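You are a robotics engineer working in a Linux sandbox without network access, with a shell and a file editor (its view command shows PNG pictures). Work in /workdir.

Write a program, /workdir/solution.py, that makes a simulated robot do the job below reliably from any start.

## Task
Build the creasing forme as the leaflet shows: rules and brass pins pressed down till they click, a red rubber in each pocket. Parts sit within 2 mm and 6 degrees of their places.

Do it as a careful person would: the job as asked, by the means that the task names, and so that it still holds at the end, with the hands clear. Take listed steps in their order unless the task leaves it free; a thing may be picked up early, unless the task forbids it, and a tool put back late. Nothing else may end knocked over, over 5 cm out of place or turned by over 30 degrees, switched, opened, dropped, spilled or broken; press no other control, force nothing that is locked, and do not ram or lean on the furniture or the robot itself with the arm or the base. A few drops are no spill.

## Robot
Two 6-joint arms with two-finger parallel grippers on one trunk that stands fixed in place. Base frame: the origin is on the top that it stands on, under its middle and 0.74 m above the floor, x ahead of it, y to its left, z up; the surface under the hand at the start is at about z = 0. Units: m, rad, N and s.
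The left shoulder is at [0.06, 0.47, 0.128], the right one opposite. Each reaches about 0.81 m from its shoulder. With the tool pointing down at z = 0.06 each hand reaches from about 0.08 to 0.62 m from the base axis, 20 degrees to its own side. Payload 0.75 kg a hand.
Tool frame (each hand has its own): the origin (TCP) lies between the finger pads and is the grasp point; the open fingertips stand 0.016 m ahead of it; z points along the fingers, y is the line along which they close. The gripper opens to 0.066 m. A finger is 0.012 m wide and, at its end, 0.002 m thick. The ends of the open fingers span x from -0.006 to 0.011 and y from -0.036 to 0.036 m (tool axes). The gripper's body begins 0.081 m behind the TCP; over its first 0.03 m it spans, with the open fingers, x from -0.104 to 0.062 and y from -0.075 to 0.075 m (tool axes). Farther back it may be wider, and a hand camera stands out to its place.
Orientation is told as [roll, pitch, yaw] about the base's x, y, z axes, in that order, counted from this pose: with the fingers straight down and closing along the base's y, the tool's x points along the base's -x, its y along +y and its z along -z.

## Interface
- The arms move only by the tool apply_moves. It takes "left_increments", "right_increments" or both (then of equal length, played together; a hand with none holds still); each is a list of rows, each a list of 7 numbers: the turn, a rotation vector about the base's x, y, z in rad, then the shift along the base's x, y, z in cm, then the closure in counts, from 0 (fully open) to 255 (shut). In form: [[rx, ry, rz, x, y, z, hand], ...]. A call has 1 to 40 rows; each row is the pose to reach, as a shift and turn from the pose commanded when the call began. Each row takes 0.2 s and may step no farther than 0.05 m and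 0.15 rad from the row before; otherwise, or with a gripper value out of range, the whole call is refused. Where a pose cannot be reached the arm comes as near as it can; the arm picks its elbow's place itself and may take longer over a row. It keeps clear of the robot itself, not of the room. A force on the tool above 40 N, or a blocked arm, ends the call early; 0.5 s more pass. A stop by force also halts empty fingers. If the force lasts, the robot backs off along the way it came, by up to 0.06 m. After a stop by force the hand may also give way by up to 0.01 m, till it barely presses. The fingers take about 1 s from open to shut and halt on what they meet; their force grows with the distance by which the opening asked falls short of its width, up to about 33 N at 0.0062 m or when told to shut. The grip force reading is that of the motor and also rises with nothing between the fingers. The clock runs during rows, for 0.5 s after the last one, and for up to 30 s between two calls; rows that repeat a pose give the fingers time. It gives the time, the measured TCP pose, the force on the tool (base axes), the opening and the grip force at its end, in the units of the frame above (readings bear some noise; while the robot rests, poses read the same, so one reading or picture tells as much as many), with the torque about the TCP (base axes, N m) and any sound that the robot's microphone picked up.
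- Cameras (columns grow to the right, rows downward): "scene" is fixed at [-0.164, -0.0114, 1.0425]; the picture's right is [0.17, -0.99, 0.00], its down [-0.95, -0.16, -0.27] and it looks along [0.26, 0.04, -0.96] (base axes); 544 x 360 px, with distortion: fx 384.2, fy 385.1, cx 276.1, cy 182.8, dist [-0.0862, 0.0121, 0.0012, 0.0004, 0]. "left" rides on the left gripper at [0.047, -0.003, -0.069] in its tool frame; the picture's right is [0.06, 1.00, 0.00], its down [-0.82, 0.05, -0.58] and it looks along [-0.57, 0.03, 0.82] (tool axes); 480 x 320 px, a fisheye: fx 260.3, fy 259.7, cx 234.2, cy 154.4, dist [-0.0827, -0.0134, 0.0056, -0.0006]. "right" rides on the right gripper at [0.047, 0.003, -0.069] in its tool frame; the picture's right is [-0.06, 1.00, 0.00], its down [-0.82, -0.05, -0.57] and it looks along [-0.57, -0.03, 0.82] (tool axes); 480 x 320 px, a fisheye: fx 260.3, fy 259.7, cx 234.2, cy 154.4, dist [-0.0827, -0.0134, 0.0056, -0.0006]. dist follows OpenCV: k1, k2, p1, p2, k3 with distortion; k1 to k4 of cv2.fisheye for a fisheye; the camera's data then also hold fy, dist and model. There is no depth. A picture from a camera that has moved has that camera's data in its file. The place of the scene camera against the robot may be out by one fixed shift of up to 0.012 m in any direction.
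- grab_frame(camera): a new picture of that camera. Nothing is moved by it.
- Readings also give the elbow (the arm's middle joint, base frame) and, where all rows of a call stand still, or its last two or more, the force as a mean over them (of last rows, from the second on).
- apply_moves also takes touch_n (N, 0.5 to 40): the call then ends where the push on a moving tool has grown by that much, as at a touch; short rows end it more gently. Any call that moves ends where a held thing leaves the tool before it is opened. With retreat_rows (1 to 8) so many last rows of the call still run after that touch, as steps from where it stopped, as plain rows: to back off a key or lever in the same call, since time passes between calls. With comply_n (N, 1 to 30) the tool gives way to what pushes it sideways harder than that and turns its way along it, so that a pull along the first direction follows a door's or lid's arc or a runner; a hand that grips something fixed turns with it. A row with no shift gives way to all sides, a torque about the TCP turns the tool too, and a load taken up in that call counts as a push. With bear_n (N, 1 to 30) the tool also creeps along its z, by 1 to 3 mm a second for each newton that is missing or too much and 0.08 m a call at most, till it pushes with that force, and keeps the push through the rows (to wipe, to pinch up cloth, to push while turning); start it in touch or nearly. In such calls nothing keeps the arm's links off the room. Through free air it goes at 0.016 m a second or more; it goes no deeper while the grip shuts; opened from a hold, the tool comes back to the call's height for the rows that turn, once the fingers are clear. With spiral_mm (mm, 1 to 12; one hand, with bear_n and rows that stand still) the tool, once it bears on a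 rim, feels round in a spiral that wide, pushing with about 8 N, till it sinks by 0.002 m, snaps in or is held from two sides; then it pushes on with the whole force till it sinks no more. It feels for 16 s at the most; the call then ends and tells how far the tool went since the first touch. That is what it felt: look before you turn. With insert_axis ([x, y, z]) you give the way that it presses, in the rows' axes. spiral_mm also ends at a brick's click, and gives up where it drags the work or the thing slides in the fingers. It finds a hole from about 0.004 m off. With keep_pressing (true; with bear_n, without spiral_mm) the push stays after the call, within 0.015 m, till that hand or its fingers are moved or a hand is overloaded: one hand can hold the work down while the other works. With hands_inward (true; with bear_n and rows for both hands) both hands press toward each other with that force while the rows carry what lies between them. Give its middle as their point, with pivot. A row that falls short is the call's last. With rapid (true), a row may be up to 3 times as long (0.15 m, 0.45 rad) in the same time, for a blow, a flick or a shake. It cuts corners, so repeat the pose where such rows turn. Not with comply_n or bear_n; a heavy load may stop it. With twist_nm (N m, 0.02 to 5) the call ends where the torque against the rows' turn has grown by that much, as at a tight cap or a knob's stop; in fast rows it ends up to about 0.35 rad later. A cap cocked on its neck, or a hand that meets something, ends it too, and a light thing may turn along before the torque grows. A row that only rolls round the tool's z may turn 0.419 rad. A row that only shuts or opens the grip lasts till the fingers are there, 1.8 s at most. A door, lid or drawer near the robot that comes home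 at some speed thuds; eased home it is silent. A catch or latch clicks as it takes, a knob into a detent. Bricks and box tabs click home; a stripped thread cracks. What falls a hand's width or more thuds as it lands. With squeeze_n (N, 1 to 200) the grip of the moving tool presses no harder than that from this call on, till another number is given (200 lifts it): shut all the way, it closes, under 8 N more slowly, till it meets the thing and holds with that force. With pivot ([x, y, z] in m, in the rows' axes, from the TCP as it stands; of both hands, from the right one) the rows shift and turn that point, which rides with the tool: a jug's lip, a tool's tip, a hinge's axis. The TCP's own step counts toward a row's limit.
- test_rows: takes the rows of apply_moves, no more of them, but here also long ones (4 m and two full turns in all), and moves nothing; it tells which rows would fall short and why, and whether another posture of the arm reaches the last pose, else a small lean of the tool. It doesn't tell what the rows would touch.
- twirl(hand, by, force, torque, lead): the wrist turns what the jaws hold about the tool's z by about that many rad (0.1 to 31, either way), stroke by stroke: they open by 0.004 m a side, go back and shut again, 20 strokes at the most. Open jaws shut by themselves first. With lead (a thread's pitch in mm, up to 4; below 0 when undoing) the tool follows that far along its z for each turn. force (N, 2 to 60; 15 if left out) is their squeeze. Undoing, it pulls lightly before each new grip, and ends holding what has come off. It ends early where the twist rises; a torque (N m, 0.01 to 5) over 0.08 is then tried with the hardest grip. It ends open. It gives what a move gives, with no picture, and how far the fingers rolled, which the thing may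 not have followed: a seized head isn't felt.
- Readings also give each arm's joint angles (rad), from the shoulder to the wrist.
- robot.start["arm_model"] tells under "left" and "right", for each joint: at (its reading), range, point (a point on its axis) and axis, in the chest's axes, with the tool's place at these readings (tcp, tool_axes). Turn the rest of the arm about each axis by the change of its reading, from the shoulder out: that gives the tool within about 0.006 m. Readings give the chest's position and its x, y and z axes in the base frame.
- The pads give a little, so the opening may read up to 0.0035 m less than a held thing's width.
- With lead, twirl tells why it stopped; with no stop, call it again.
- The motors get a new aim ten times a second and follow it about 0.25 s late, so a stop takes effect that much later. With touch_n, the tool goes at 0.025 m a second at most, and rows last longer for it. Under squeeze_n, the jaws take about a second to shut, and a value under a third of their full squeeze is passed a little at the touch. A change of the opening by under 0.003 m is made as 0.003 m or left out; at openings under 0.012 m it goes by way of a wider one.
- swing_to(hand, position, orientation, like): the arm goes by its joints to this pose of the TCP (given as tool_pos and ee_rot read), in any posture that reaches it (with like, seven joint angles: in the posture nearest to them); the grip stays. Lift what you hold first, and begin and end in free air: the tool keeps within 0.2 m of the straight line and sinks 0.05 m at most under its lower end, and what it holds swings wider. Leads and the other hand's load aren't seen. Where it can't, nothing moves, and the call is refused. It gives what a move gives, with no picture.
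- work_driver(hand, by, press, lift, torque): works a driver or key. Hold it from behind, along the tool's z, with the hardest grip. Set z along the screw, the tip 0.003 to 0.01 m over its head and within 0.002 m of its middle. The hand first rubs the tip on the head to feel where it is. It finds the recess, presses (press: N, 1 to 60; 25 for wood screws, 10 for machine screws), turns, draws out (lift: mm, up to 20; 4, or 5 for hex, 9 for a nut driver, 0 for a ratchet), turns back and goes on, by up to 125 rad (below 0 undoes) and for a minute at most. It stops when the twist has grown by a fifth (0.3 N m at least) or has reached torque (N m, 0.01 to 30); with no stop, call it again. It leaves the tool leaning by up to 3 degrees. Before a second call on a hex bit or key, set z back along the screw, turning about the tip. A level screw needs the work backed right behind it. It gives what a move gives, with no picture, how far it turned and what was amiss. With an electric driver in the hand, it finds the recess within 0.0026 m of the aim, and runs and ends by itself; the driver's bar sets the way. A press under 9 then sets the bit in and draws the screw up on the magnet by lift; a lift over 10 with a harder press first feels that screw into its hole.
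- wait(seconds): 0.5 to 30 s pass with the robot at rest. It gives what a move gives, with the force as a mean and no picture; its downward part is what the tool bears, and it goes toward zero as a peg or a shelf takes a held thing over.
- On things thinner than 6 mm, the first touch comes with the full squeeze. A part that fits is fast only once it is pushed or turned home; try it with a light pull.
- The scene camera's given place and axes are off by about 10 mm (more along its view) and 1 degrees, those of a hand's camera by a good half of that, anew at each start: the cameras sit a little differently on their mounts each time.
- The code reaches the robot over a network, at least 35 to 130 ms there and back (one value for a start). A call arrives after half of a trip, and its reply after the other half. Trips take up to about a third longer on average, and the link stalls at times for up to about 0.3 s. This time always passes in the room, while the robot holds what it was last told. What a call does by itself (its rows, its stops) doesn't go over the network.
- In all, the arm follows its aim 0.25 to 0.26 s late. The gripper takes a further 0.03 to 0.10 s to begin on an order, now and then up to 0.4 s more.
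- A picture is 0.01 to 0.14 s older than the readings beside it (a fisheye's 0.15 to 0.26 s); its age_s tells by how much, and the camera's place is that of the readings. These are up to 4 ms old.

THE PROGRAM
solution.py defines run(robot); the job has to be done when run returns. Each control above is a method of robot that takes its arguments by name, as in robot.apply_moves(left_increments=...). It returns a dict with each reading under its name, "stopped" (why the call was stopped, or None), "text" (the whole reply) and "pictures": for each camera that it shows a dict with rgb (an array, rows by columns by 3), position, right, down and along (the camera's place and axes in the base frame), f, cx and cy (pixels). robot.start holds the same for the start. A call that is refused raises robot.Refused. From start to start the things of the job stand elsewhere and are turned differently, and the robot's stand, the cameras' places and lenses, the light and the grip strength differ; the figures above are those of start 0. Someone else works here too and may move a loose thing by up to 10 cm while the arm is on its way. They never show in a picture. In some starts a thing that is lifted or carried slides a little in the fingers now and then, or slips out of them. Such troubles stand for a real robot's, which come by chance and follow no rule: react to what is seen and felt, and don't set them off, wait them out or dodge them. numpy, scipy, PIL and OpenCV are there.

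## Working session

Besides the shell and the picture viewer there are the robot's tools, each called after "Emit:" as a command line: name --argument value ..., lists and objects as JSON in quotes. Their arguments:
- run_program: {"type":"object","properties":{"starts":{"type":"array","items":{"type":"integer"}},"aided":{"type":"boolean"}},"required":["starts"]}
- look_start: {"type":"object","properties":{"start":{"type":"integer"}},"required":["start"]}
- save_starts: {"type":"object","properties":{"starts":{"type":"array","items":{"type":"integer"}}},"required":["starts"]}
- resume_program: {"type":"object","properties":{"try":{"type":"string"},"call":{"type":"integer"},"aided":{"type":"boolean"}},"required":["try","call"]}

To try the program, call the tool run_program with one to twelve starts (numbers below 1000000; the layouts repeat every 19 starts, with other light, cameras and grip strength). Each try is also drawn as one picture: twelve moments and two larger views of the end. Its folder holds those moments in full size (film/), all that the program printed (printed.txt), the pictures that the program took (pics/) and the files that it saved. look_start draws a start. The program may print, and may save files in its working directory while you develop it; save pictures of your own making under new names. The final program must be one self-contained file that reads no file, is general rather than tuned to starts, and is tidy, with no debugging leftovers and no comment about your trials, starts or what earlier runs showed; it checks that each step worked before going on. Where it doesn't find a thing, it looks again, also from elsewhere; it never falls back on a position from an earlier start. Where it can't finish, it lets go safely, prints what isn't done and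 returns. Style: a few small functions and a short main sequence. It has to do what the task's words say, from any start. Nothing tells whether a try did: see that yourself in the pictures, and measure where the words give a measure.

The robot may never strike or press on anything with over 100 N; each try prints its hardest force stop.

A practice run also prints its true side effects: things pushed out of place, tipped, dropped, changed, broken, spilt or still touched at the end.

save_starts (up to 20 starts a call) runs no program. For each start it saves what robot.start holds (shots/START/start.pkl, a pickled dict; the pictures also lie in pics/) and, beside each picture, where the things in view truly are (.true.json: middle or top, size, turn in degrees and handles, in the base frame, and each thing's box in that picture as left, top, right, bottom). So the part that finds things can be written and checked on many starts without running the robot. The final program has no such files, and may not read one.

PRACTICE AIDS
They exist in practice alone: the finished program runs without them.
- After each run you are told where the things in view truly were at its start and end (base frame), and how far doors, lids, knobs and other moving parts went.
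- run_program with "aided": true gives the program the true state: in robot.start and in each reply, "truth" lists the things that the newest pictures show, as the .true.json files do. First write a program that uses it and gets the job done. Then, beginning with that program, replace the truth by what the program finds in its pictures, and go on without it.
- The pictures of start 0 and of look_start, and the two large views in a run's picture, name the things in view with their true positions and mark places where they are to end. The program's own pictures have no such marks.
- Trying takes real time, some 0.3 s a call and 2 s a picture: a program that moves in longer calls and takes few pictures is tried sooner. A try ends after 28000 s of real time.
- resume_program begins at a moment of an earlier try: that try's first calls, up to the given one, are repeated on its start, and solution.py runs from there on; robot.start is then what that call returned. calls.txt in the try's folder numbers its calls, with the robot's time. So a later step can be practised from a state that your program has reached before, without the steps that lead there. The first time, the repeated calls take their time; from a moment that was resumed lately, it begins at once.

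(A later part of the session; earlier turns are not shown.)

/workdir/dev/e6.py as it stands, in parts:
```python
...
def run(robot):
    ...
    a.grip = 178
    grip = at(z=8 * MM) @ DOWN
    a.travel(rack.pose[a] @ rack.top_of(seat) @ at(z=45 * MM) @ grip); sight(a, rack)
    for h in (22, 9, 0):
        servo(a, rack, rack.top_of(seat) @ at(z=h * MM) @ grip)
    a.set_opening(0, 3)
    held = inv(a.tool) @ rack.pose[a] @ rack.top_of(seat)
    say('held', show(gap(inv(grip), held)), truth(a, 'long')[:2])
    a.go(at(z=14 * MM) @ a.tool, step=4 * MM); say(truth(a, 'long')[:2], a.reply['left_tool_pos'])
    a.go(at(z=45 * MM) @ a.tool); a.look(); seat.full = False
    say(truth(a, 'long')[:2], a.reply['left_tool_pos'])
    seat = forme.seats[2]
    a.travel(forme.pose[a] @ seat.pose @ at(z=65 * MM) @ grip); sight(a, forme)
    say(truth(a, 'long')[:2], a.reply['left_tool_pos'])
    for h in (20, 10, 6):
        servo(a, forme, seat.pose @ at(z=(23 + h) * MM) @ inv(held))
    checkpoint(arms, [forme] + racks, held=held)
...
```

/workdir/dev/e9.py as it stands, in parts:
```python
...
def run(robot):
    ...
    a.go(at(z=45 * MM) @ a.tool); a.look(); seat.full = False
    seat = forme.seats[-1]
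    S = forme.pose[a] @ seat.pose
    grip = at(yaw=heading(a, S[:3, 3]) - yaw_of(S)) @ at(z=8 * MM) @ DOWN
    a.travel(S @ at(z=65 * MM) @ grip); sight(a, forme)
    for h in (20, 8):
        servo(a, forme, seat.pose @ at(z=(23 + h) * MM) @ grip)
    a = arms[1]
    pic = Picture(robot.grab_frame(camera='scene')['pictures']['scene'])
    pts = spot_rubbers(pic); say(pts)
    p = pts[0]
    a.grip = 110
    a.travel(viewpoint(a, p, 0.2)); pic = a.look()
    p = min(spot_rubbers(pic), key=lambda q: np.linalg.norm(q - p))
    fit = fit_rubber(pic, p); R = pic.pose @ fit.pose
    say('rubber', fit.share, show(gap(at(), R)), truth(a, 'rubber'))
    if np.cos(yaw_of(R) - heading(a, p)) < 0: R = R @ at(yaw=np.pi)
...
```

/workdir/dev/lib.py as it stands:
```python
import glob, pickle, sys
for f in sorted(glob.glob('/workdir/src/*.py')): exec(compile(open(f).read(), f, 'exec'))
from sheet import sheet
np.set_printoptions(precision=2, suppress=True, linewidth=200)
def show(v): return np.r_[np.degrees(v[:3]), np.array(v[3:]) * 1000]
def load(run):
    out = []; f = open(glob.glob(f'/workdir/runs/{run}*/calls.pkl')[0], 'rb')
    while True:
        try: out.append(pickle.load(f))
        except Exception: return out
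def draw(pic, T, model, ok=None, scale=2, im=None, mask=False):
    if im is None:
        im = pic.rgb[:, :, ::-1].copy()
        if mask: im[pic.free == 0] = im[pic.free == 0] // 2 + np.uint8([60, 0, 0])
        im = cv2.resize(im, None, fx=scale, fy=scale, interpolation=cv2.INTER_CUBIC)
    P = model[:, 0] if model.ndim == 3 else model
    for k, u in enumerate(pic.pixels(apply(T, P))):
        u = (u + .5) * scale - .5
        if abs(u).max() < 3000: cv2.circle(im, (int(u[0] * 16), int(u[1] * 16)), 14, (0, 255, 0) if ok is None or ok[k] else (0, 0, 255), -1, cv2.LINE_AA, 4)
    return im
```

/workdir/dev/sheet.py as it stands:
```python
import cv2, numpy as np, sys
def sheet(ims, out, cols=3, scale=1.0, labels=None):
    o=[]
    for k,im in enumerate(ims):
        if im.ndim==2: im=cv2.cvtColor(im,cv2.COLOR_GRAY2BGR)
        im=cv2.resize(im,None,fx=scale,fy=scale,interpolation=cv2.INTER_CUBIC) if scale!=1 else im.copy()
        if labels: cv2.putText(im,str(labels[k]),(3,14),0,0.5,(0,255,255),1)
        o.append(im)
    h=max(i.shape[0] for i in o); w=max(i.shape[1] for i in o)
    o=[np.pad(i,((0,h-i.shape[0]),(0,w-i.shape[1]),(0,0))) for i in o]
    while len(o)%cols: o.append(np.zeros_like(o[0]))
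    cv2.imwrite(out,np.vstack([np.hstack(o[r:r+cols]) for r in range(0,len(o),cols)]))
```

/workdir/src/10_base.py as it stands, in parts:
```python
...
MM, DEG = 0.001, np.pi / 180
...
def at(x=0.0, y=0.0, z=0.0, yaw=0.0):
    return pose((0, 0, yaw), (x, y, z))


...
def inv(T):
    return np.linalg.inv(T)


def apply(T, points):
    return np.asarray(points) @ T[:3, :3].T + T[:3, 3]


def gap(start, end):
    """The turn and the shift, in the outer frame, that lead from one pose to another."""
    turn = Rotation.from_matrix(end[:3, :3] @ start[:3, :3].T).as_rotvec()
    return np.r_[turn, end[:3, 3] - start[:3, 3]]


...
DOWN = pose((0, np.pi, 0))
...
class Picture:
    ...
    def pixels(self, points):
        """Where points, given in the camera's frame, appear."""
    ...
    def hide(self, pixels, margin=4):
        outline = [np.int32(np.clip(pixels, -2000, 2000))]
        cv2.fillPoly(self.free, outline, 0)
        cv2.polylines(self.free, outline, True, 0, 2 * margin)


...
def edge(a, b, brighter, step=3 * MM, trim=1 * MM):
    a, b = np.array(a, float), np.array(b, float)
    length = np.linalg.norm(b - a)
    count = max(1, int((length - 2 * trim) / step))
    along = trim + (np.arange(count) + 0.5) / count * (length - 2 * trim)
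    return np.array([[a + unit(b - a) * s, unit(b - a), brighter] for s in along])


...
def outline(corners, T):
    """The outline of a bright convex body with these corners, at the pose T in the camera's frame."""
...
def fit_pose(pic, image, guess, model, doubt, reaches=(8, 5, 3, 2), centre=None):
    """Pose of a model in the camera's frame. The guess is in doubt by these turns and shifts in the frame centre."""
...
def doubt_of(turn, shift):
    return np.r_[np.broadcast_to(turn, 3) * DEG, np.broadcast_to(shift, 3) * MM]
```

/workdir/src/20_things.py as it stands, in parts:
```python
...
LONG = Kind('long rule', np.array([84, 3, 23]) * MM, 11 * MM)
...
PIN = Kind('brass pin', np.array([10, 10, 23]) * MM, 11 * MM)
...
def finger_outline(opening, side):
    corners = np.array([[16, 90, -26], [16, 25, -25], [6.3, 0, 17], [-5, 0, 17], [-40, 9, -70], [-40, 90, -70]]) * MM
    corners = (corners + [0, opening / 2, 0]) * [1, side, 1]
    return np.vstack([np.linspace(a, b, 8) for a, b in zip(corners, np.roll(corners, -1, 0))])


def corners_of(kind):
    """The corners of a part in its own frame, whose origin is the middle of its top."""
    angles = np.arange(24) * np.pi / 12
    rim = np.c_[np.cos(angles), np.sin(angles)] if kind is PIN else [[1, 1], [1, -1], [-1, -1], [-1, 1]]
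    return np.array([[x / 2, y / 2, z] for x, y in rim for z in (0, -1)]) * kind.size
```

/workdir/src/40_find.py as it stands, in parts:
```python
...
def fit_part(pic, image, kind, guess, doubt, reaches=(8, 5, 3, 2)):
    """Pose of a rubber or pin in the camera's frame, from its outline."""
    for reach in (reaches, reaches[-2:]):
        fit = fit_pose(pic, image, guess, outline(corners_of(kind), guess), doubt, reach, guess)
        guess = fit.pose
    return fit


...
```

View /workdir/v/a.png

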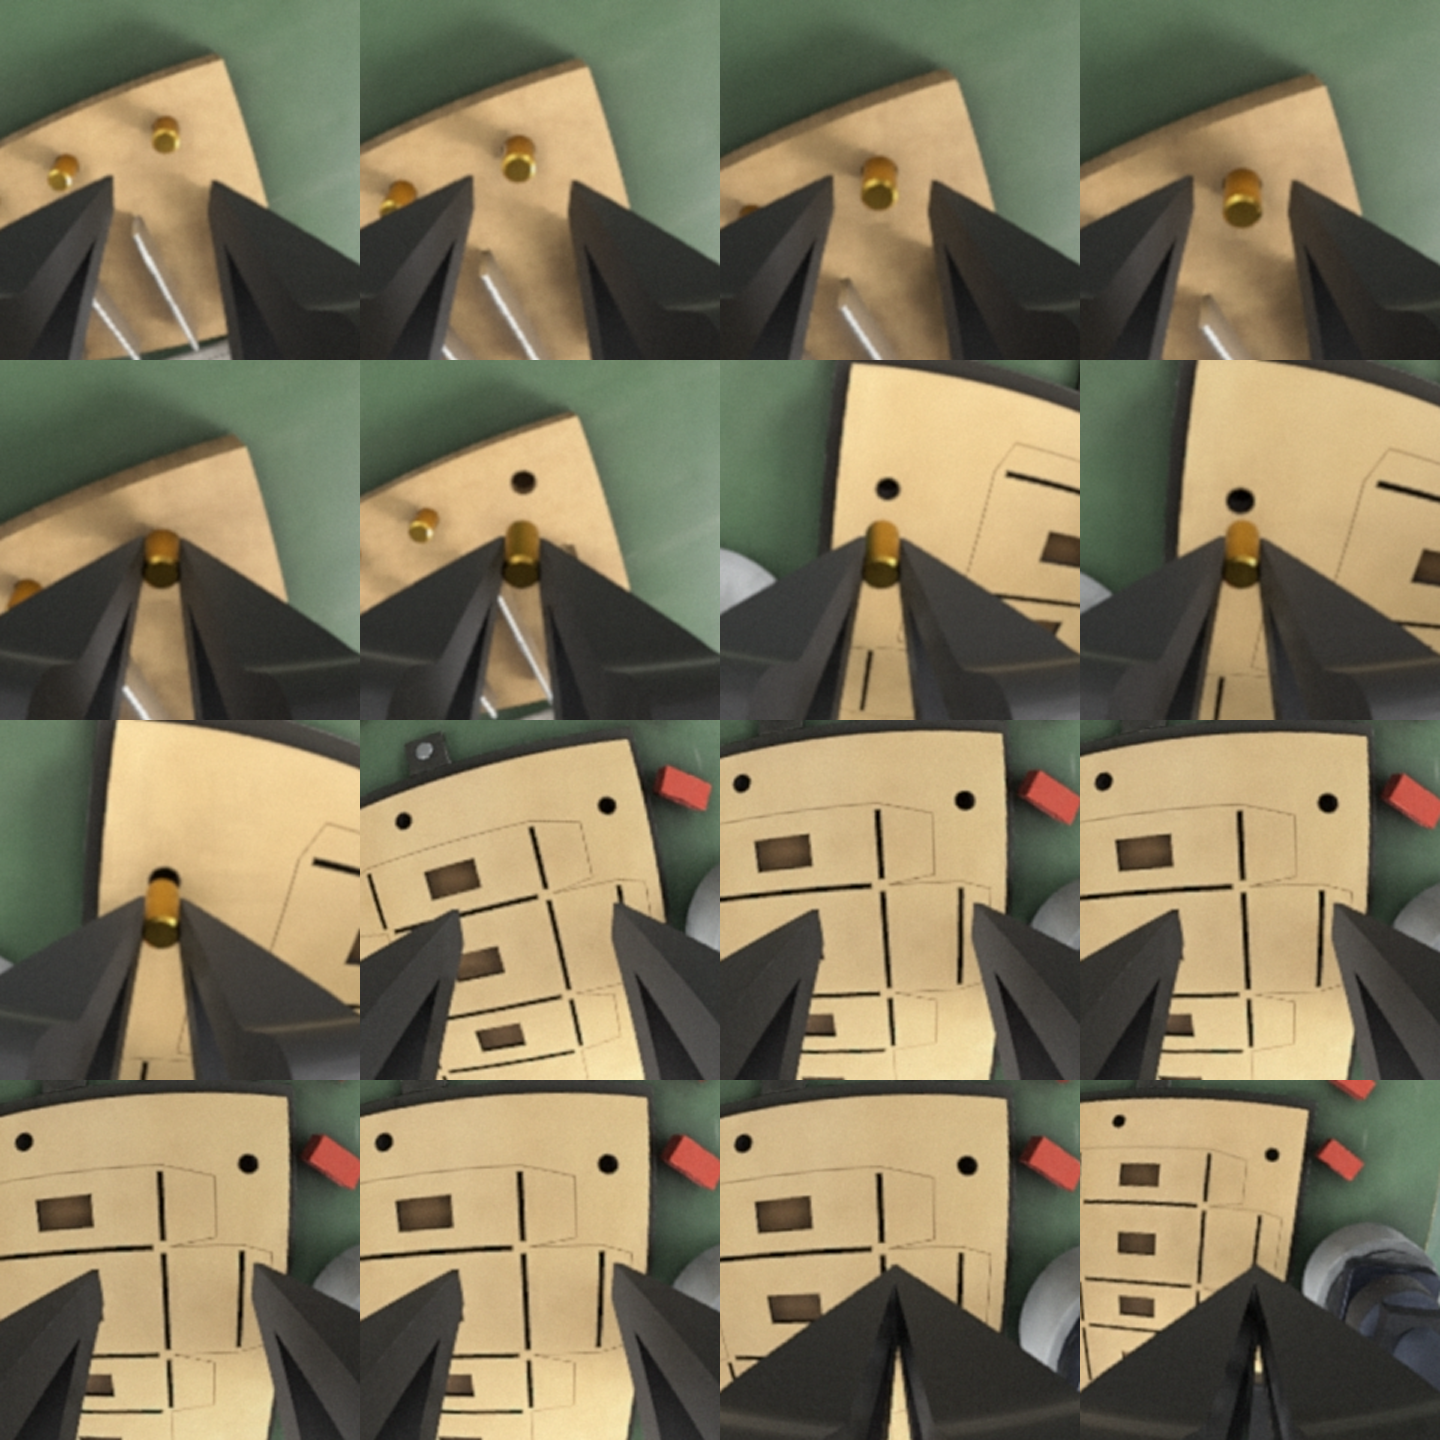

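```bash
cd /workdir && python3 - <<'E'
import sys; sys.path.insert(0,'/workdir/dev')
from lib import *
L=load('013')
for n,k,r in L:
    if n=='apply_moves' and 'right_increments' in k:
        print(r['clock'],r['stopped'],r['right_tool_pos'],r['right_ee_rot'],np.round(k['right_increments'][-1],2),[l for l in r['text'].split('\n') if not l.startswith(('left','right_','chest','clock'))], [k for k in r if not k.startswith(('left','right_','chest','clock'))])
E
python3 - <<'E'
import sys; sys.path.insert(0,'/workdir/dev')
from lib import *
ims=[]
for s in (0,8,10,15,5,14):
    st=pickle.load(open(f'/workdir/shots/{s}/start.pkl','rb')); ims.append(Picture(st['pictures']['scene']).rgb[:,:,::-1])
sheet(ims,'/workdir/v/a.png',2,1.3)
E
```

```text
65.0 None [0.1306, -0.0651, 0.1435] [0.049, 0.286, 1.396] [  0.    -0.02   0.79 -26.16  17.45  -6.91 110.  ] ['right hand out of reach, approached as far as the arm can: row 8 (row 8: the arm would meet the other arm; short by 0.022 m and 0.052 rad)', "right joints allow a turn about the tool's z of: [2.967, 0.0]"] ['stopped', 'text', 'right hand out of reach, approached as far as the arm can', "right joints allow a turn about the tool's z of", 'truth', 'pictures']
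66.4 None [0.1246, -0.0673, 0.126] [0.068, 0.194, 1.574] [  0.31   0.1    1.27  -8.96  -3.53  -6.68 110.  ] ['right hand out of reach, approached as far as the arm can: row 4 (row 4: the arm would meet the other arm; short by 0.005 m and 0.052 rad)', "right joints allow a turn about the tool's z of: [0.0, 0.0]", 'the left wrist leant on something, up to 13 N'] ['stopped', 'text', 'right hand out of reach, approached as far as the arm can', "right joints allow a turn about the tool's z of", 'the left wrist leant on something, up to 13 N', 'truth', 'pictures']
67.2 None [0.1251, -0.0677, 0.126] [0.065, 0.194, 1.578] [  0.2    0.05   1.08  -8.13  -3.15  -8.62 110.  ] ['right hand out of reach, approached as far as the arm can: row 1 (row 1: the arm would meet the other arm; short by 0.013 m and 0.122 rad)', "right joints allow a turn about the tool's z of: [0.0, 0.0]", 'the left wrist leant on something, up to 13 N'] ['stopped', 'text', 'right hand out of reach, approached as far as the arm can', "right joints allow a turn about the tool's z of", 'the left wrist leant on something, up to 13 N', 'truth', 'pictures']
68.0 None [0.1251, -0.0679, 0.126] [0.065, 0.194, 1.578] [  0.2    0.05   1.06  -8.15  -2.99  -9.76 110.  ] ['right hand out of reach, approached as far as the arm can: row 1 (row 1: the arm would meet the other arm; short by 0.014 m and 0.122 rad)', "right joints allow a turn about the tool's z of: [0.0, 0.0]", 'the left wrist leant on something, up to 12 N'] ['stopped', 'text', 'right hand out of reach, approached as far as the arm can', "right joints allow a turn about the tool's z of", 'the left wrist leant on something, up to 12 N', 'truth', 'pictures']
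69.0 None [0.125, -0.068, 0.126] [0.065, 0.194, 1.578] [  0.17   0.07   1.06  -8.16  -3.26 -11.78 110.  ] ['right hand out of reach, approached as far as the arm can: row 1 (row 1: the arm would meet the other arm; short by 0.015 m and 0.122 rad)', "right joints allow a turn about the tool's z of: [0.0, 0.0]", 'the left wrist leant on something, up to 12 N'] ['stopped', 'text', 'right hand out of reach, approached as far as the arm can', "right joints allow a turn about the tool's z of", 'the left wrist leant on something, up to 12 N', 'truth', 'pictures']
72.2 None [0.1247, -0.0686, 0.1256] [0.065, 0.195, 1.58] [  0.   0.   0.   0.   0.   0. 255.] ["right joints allow a turn about the tool's z of: [0.0, 0.0]", 'the left wrist leant on something, up to 14 N'] ['stopped', 'text', "right joints allow a turn about the tool's z of", 'the left wrist leant on something, up to 14 N', 'truth', 'pictures']
74.0 None [0.1039, -0.0676, 0.2055] [0.091, 0.164, 1.738] [  0.04  -0.01   0.01  -0.02  -0.2    8.69 255.  ] ["right joints allow a turn about the tool's z of: [3.316, -2.618]", 'the left wrist leant on something, up to 14 N'] ['stopped', 'text', "right joints allow a turn about the tool's z of", 'the left wrist leant on something, up to 14 N', 'truth', 'pictures']
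```

View /workdir/v/a.png

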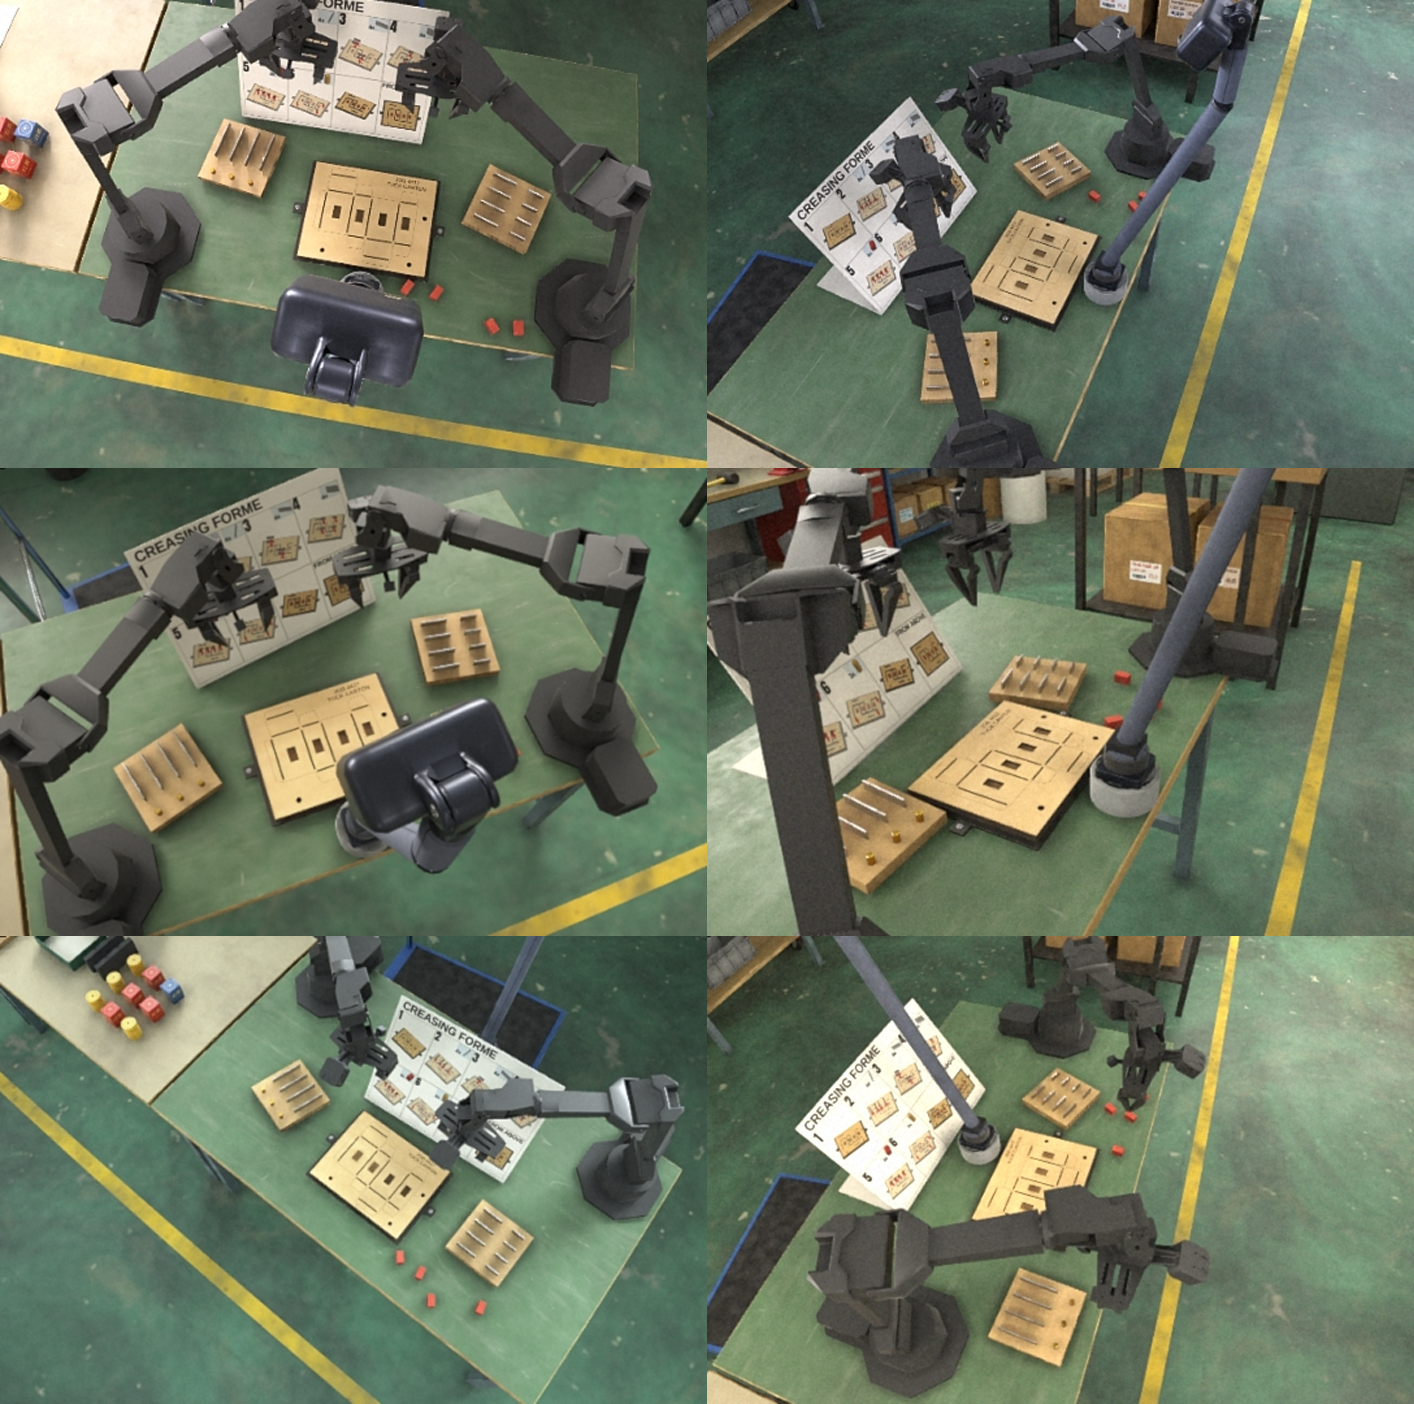

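```bash
cd /workdir && cat > dev/t3.py <<'E'
import sys,json; sys.path.insert(0,'/workdir/dev')
from lib import *
def ends(kind):
    h=kind.size[0]/2
    return np.vstack([edge([s*h,-.8*MM,0],[s*h,.8*MM,0],[s,0,0],.2*MM,0) for s in (1,-1)])
ims=[]
for run,kind in (('008',LONG),('009',LONG),('010',LONG),('013',PIN)):
    L=load(run); cam=[k['camera'] for n,k,r in L if n=='note' and k['what']=='sight' and 'long' in k['board']][0]
    for n,k,r in L:
        if n=='apply_moves': rep=r
        if n=='grab_frame' and k['camera']=='left' and rep['left_grasp_force']>10:
            pic=Picture(r['pictures']['left'])
            for s in (1,-1): pic.hide(pic.pixels(apply(inv(cam), finger_outline(rep['left_opening'], s))),3)
            g=inv(cam)@inv(at(z=8*MM)@DOWN)
            d=doubt_of((.01,.3,.01),(3,.01,3))
            if kind is PIN: fit=fit_part(pic,pic.brass,kind,g,doubt_of((.01,.3,.01),(3,.3,3))); m=outline(corners_of(kind),fit.pose); ok=None
            else: m=ends(kind); fit=fit_pose(pic,pic.warmth,g,m,d,(8,4,2),g); ok=fit.hits
            t=[t for t in rep['truth'] if ('long' if kind is LONG else 'pin') in t['name']][:1]
            print(run,rep['clock'],fit.hits.sum(),len(m),show(gap(at(),inv(g)@fit.pose)),[(round(1000*(rep['left_tool_pos'][2]-x['centre'][2]),1),x['tilt']) for x in t])
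            if kind is PIN: ims.append(draw(pic,fit.pose,m,ok,6,mask=True)[540:1020,1200:1560])
sheet(ims,'/workdir/v/a.png',5,.8)
E
python3 dev/t3.py
```

```text
008 89.8 8 16 [ 0.   -0.   -0.   -1.66  0.   -0.16] [(18.3, 0)]
008 91.4 8 16 [ 0.    0.   -0.    0.43 -0.    0.05] [(18.5, 1)]
008 92.8 8 16 [ 0.    0.   -0.    0.44 -0.    0.05] [(19.0, 1)]
008 94.2 8 16 [ 0.    0.   -0.    0.46 -0.    0.06] [(19.0, 1)]
008 95.6 8 16 [ 0.    0.   -0.    0.5  -0.    0.06] [(19.0, 1)]
008 97.0 8 16 [ 0.    0.   -0.    0.43 -0.    0.05] [(18.9, 1)]
008 101.2 8 16 [ 0.    0.   -0.    0.33 -0.    0.04] [(21.6, 1)]
009 55.7 8 16 [-0.   -0.    0.   -0.96  0.   -0.1 ] [(19.0, 1)]
009 58.0 8 16 [ 0.    0.   -0.    1.03 -0.    0.13] [(19.5, 2)]
009 61.2 8 16 [-0.    0.    0.    1.04  0.    0.14] [(19.2, 2)]
010 57.2 8 16 [ 0.    0.   -0.    0.88 -0.    0.11] [(19.2, 1)]
010 60.4 8 16 [ 0.    0.   -0.    0.91 -0.    0.12] [(19.8, 2)]
010 61.7 16 16 [ 0.   -0.04 -0.   -2.78  0.    4.37] [(19.7, 1)]
010 63.0 16 16 [-0.   -0.01  0.    0.81  0.    1.19] [(19.9, 1)]
010 64.2 16 16 [-0.   -0.01  0.    0.79  0.    1.45] [(20.1, 1)]
010 65.4 16 16 [ 0.   -0.04 -0.   -2.38  0.    4.07] [(19.9, 1)]
010 66.8 16 16 [-0.   -0.04  0.   -2.35  0.    4.  ] [(19.4, 1)]
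010 66.8 16 16 [-0.   -0.04  0.   -2.35  0.    4.  ] [(19.4, 1)]
010 68.1 16 16 [-0.   -0.03 -0.   -1.99  0.    3.23] [(19.3, 1)]
010 69.4 16 16 [ 0.   -0.01 -0.    0.99 -0.    0.9 ] [(19.2, 1)]
010 70.6 16 16 [-0.   -0.03 -0.   -1.98  0.    3.25] [(19.2, 1)]
010 71.8 16 16 [ 0.   -0.01 -0.    1.   -0.    0.79] [(19.2, 0)]
013 53.9 7 60 [ 0.   -0.01 -0.    0.25 -0.02 -0.8 ] []
013 57.2 15 60 [ 0.   -0.05  0.    1.66  0.08 -2.53] []
013 60.2 16 60 [ 0.   -0.06  0.    2.04  0.03 -3.27] []
013 61.4 16 60 [ 0.   -0.06  0.    1.95  0.03 -3.12] []
013 62.7 10 60 [ 0.   -0.01  0.    0.87  0.    0.23] []
```

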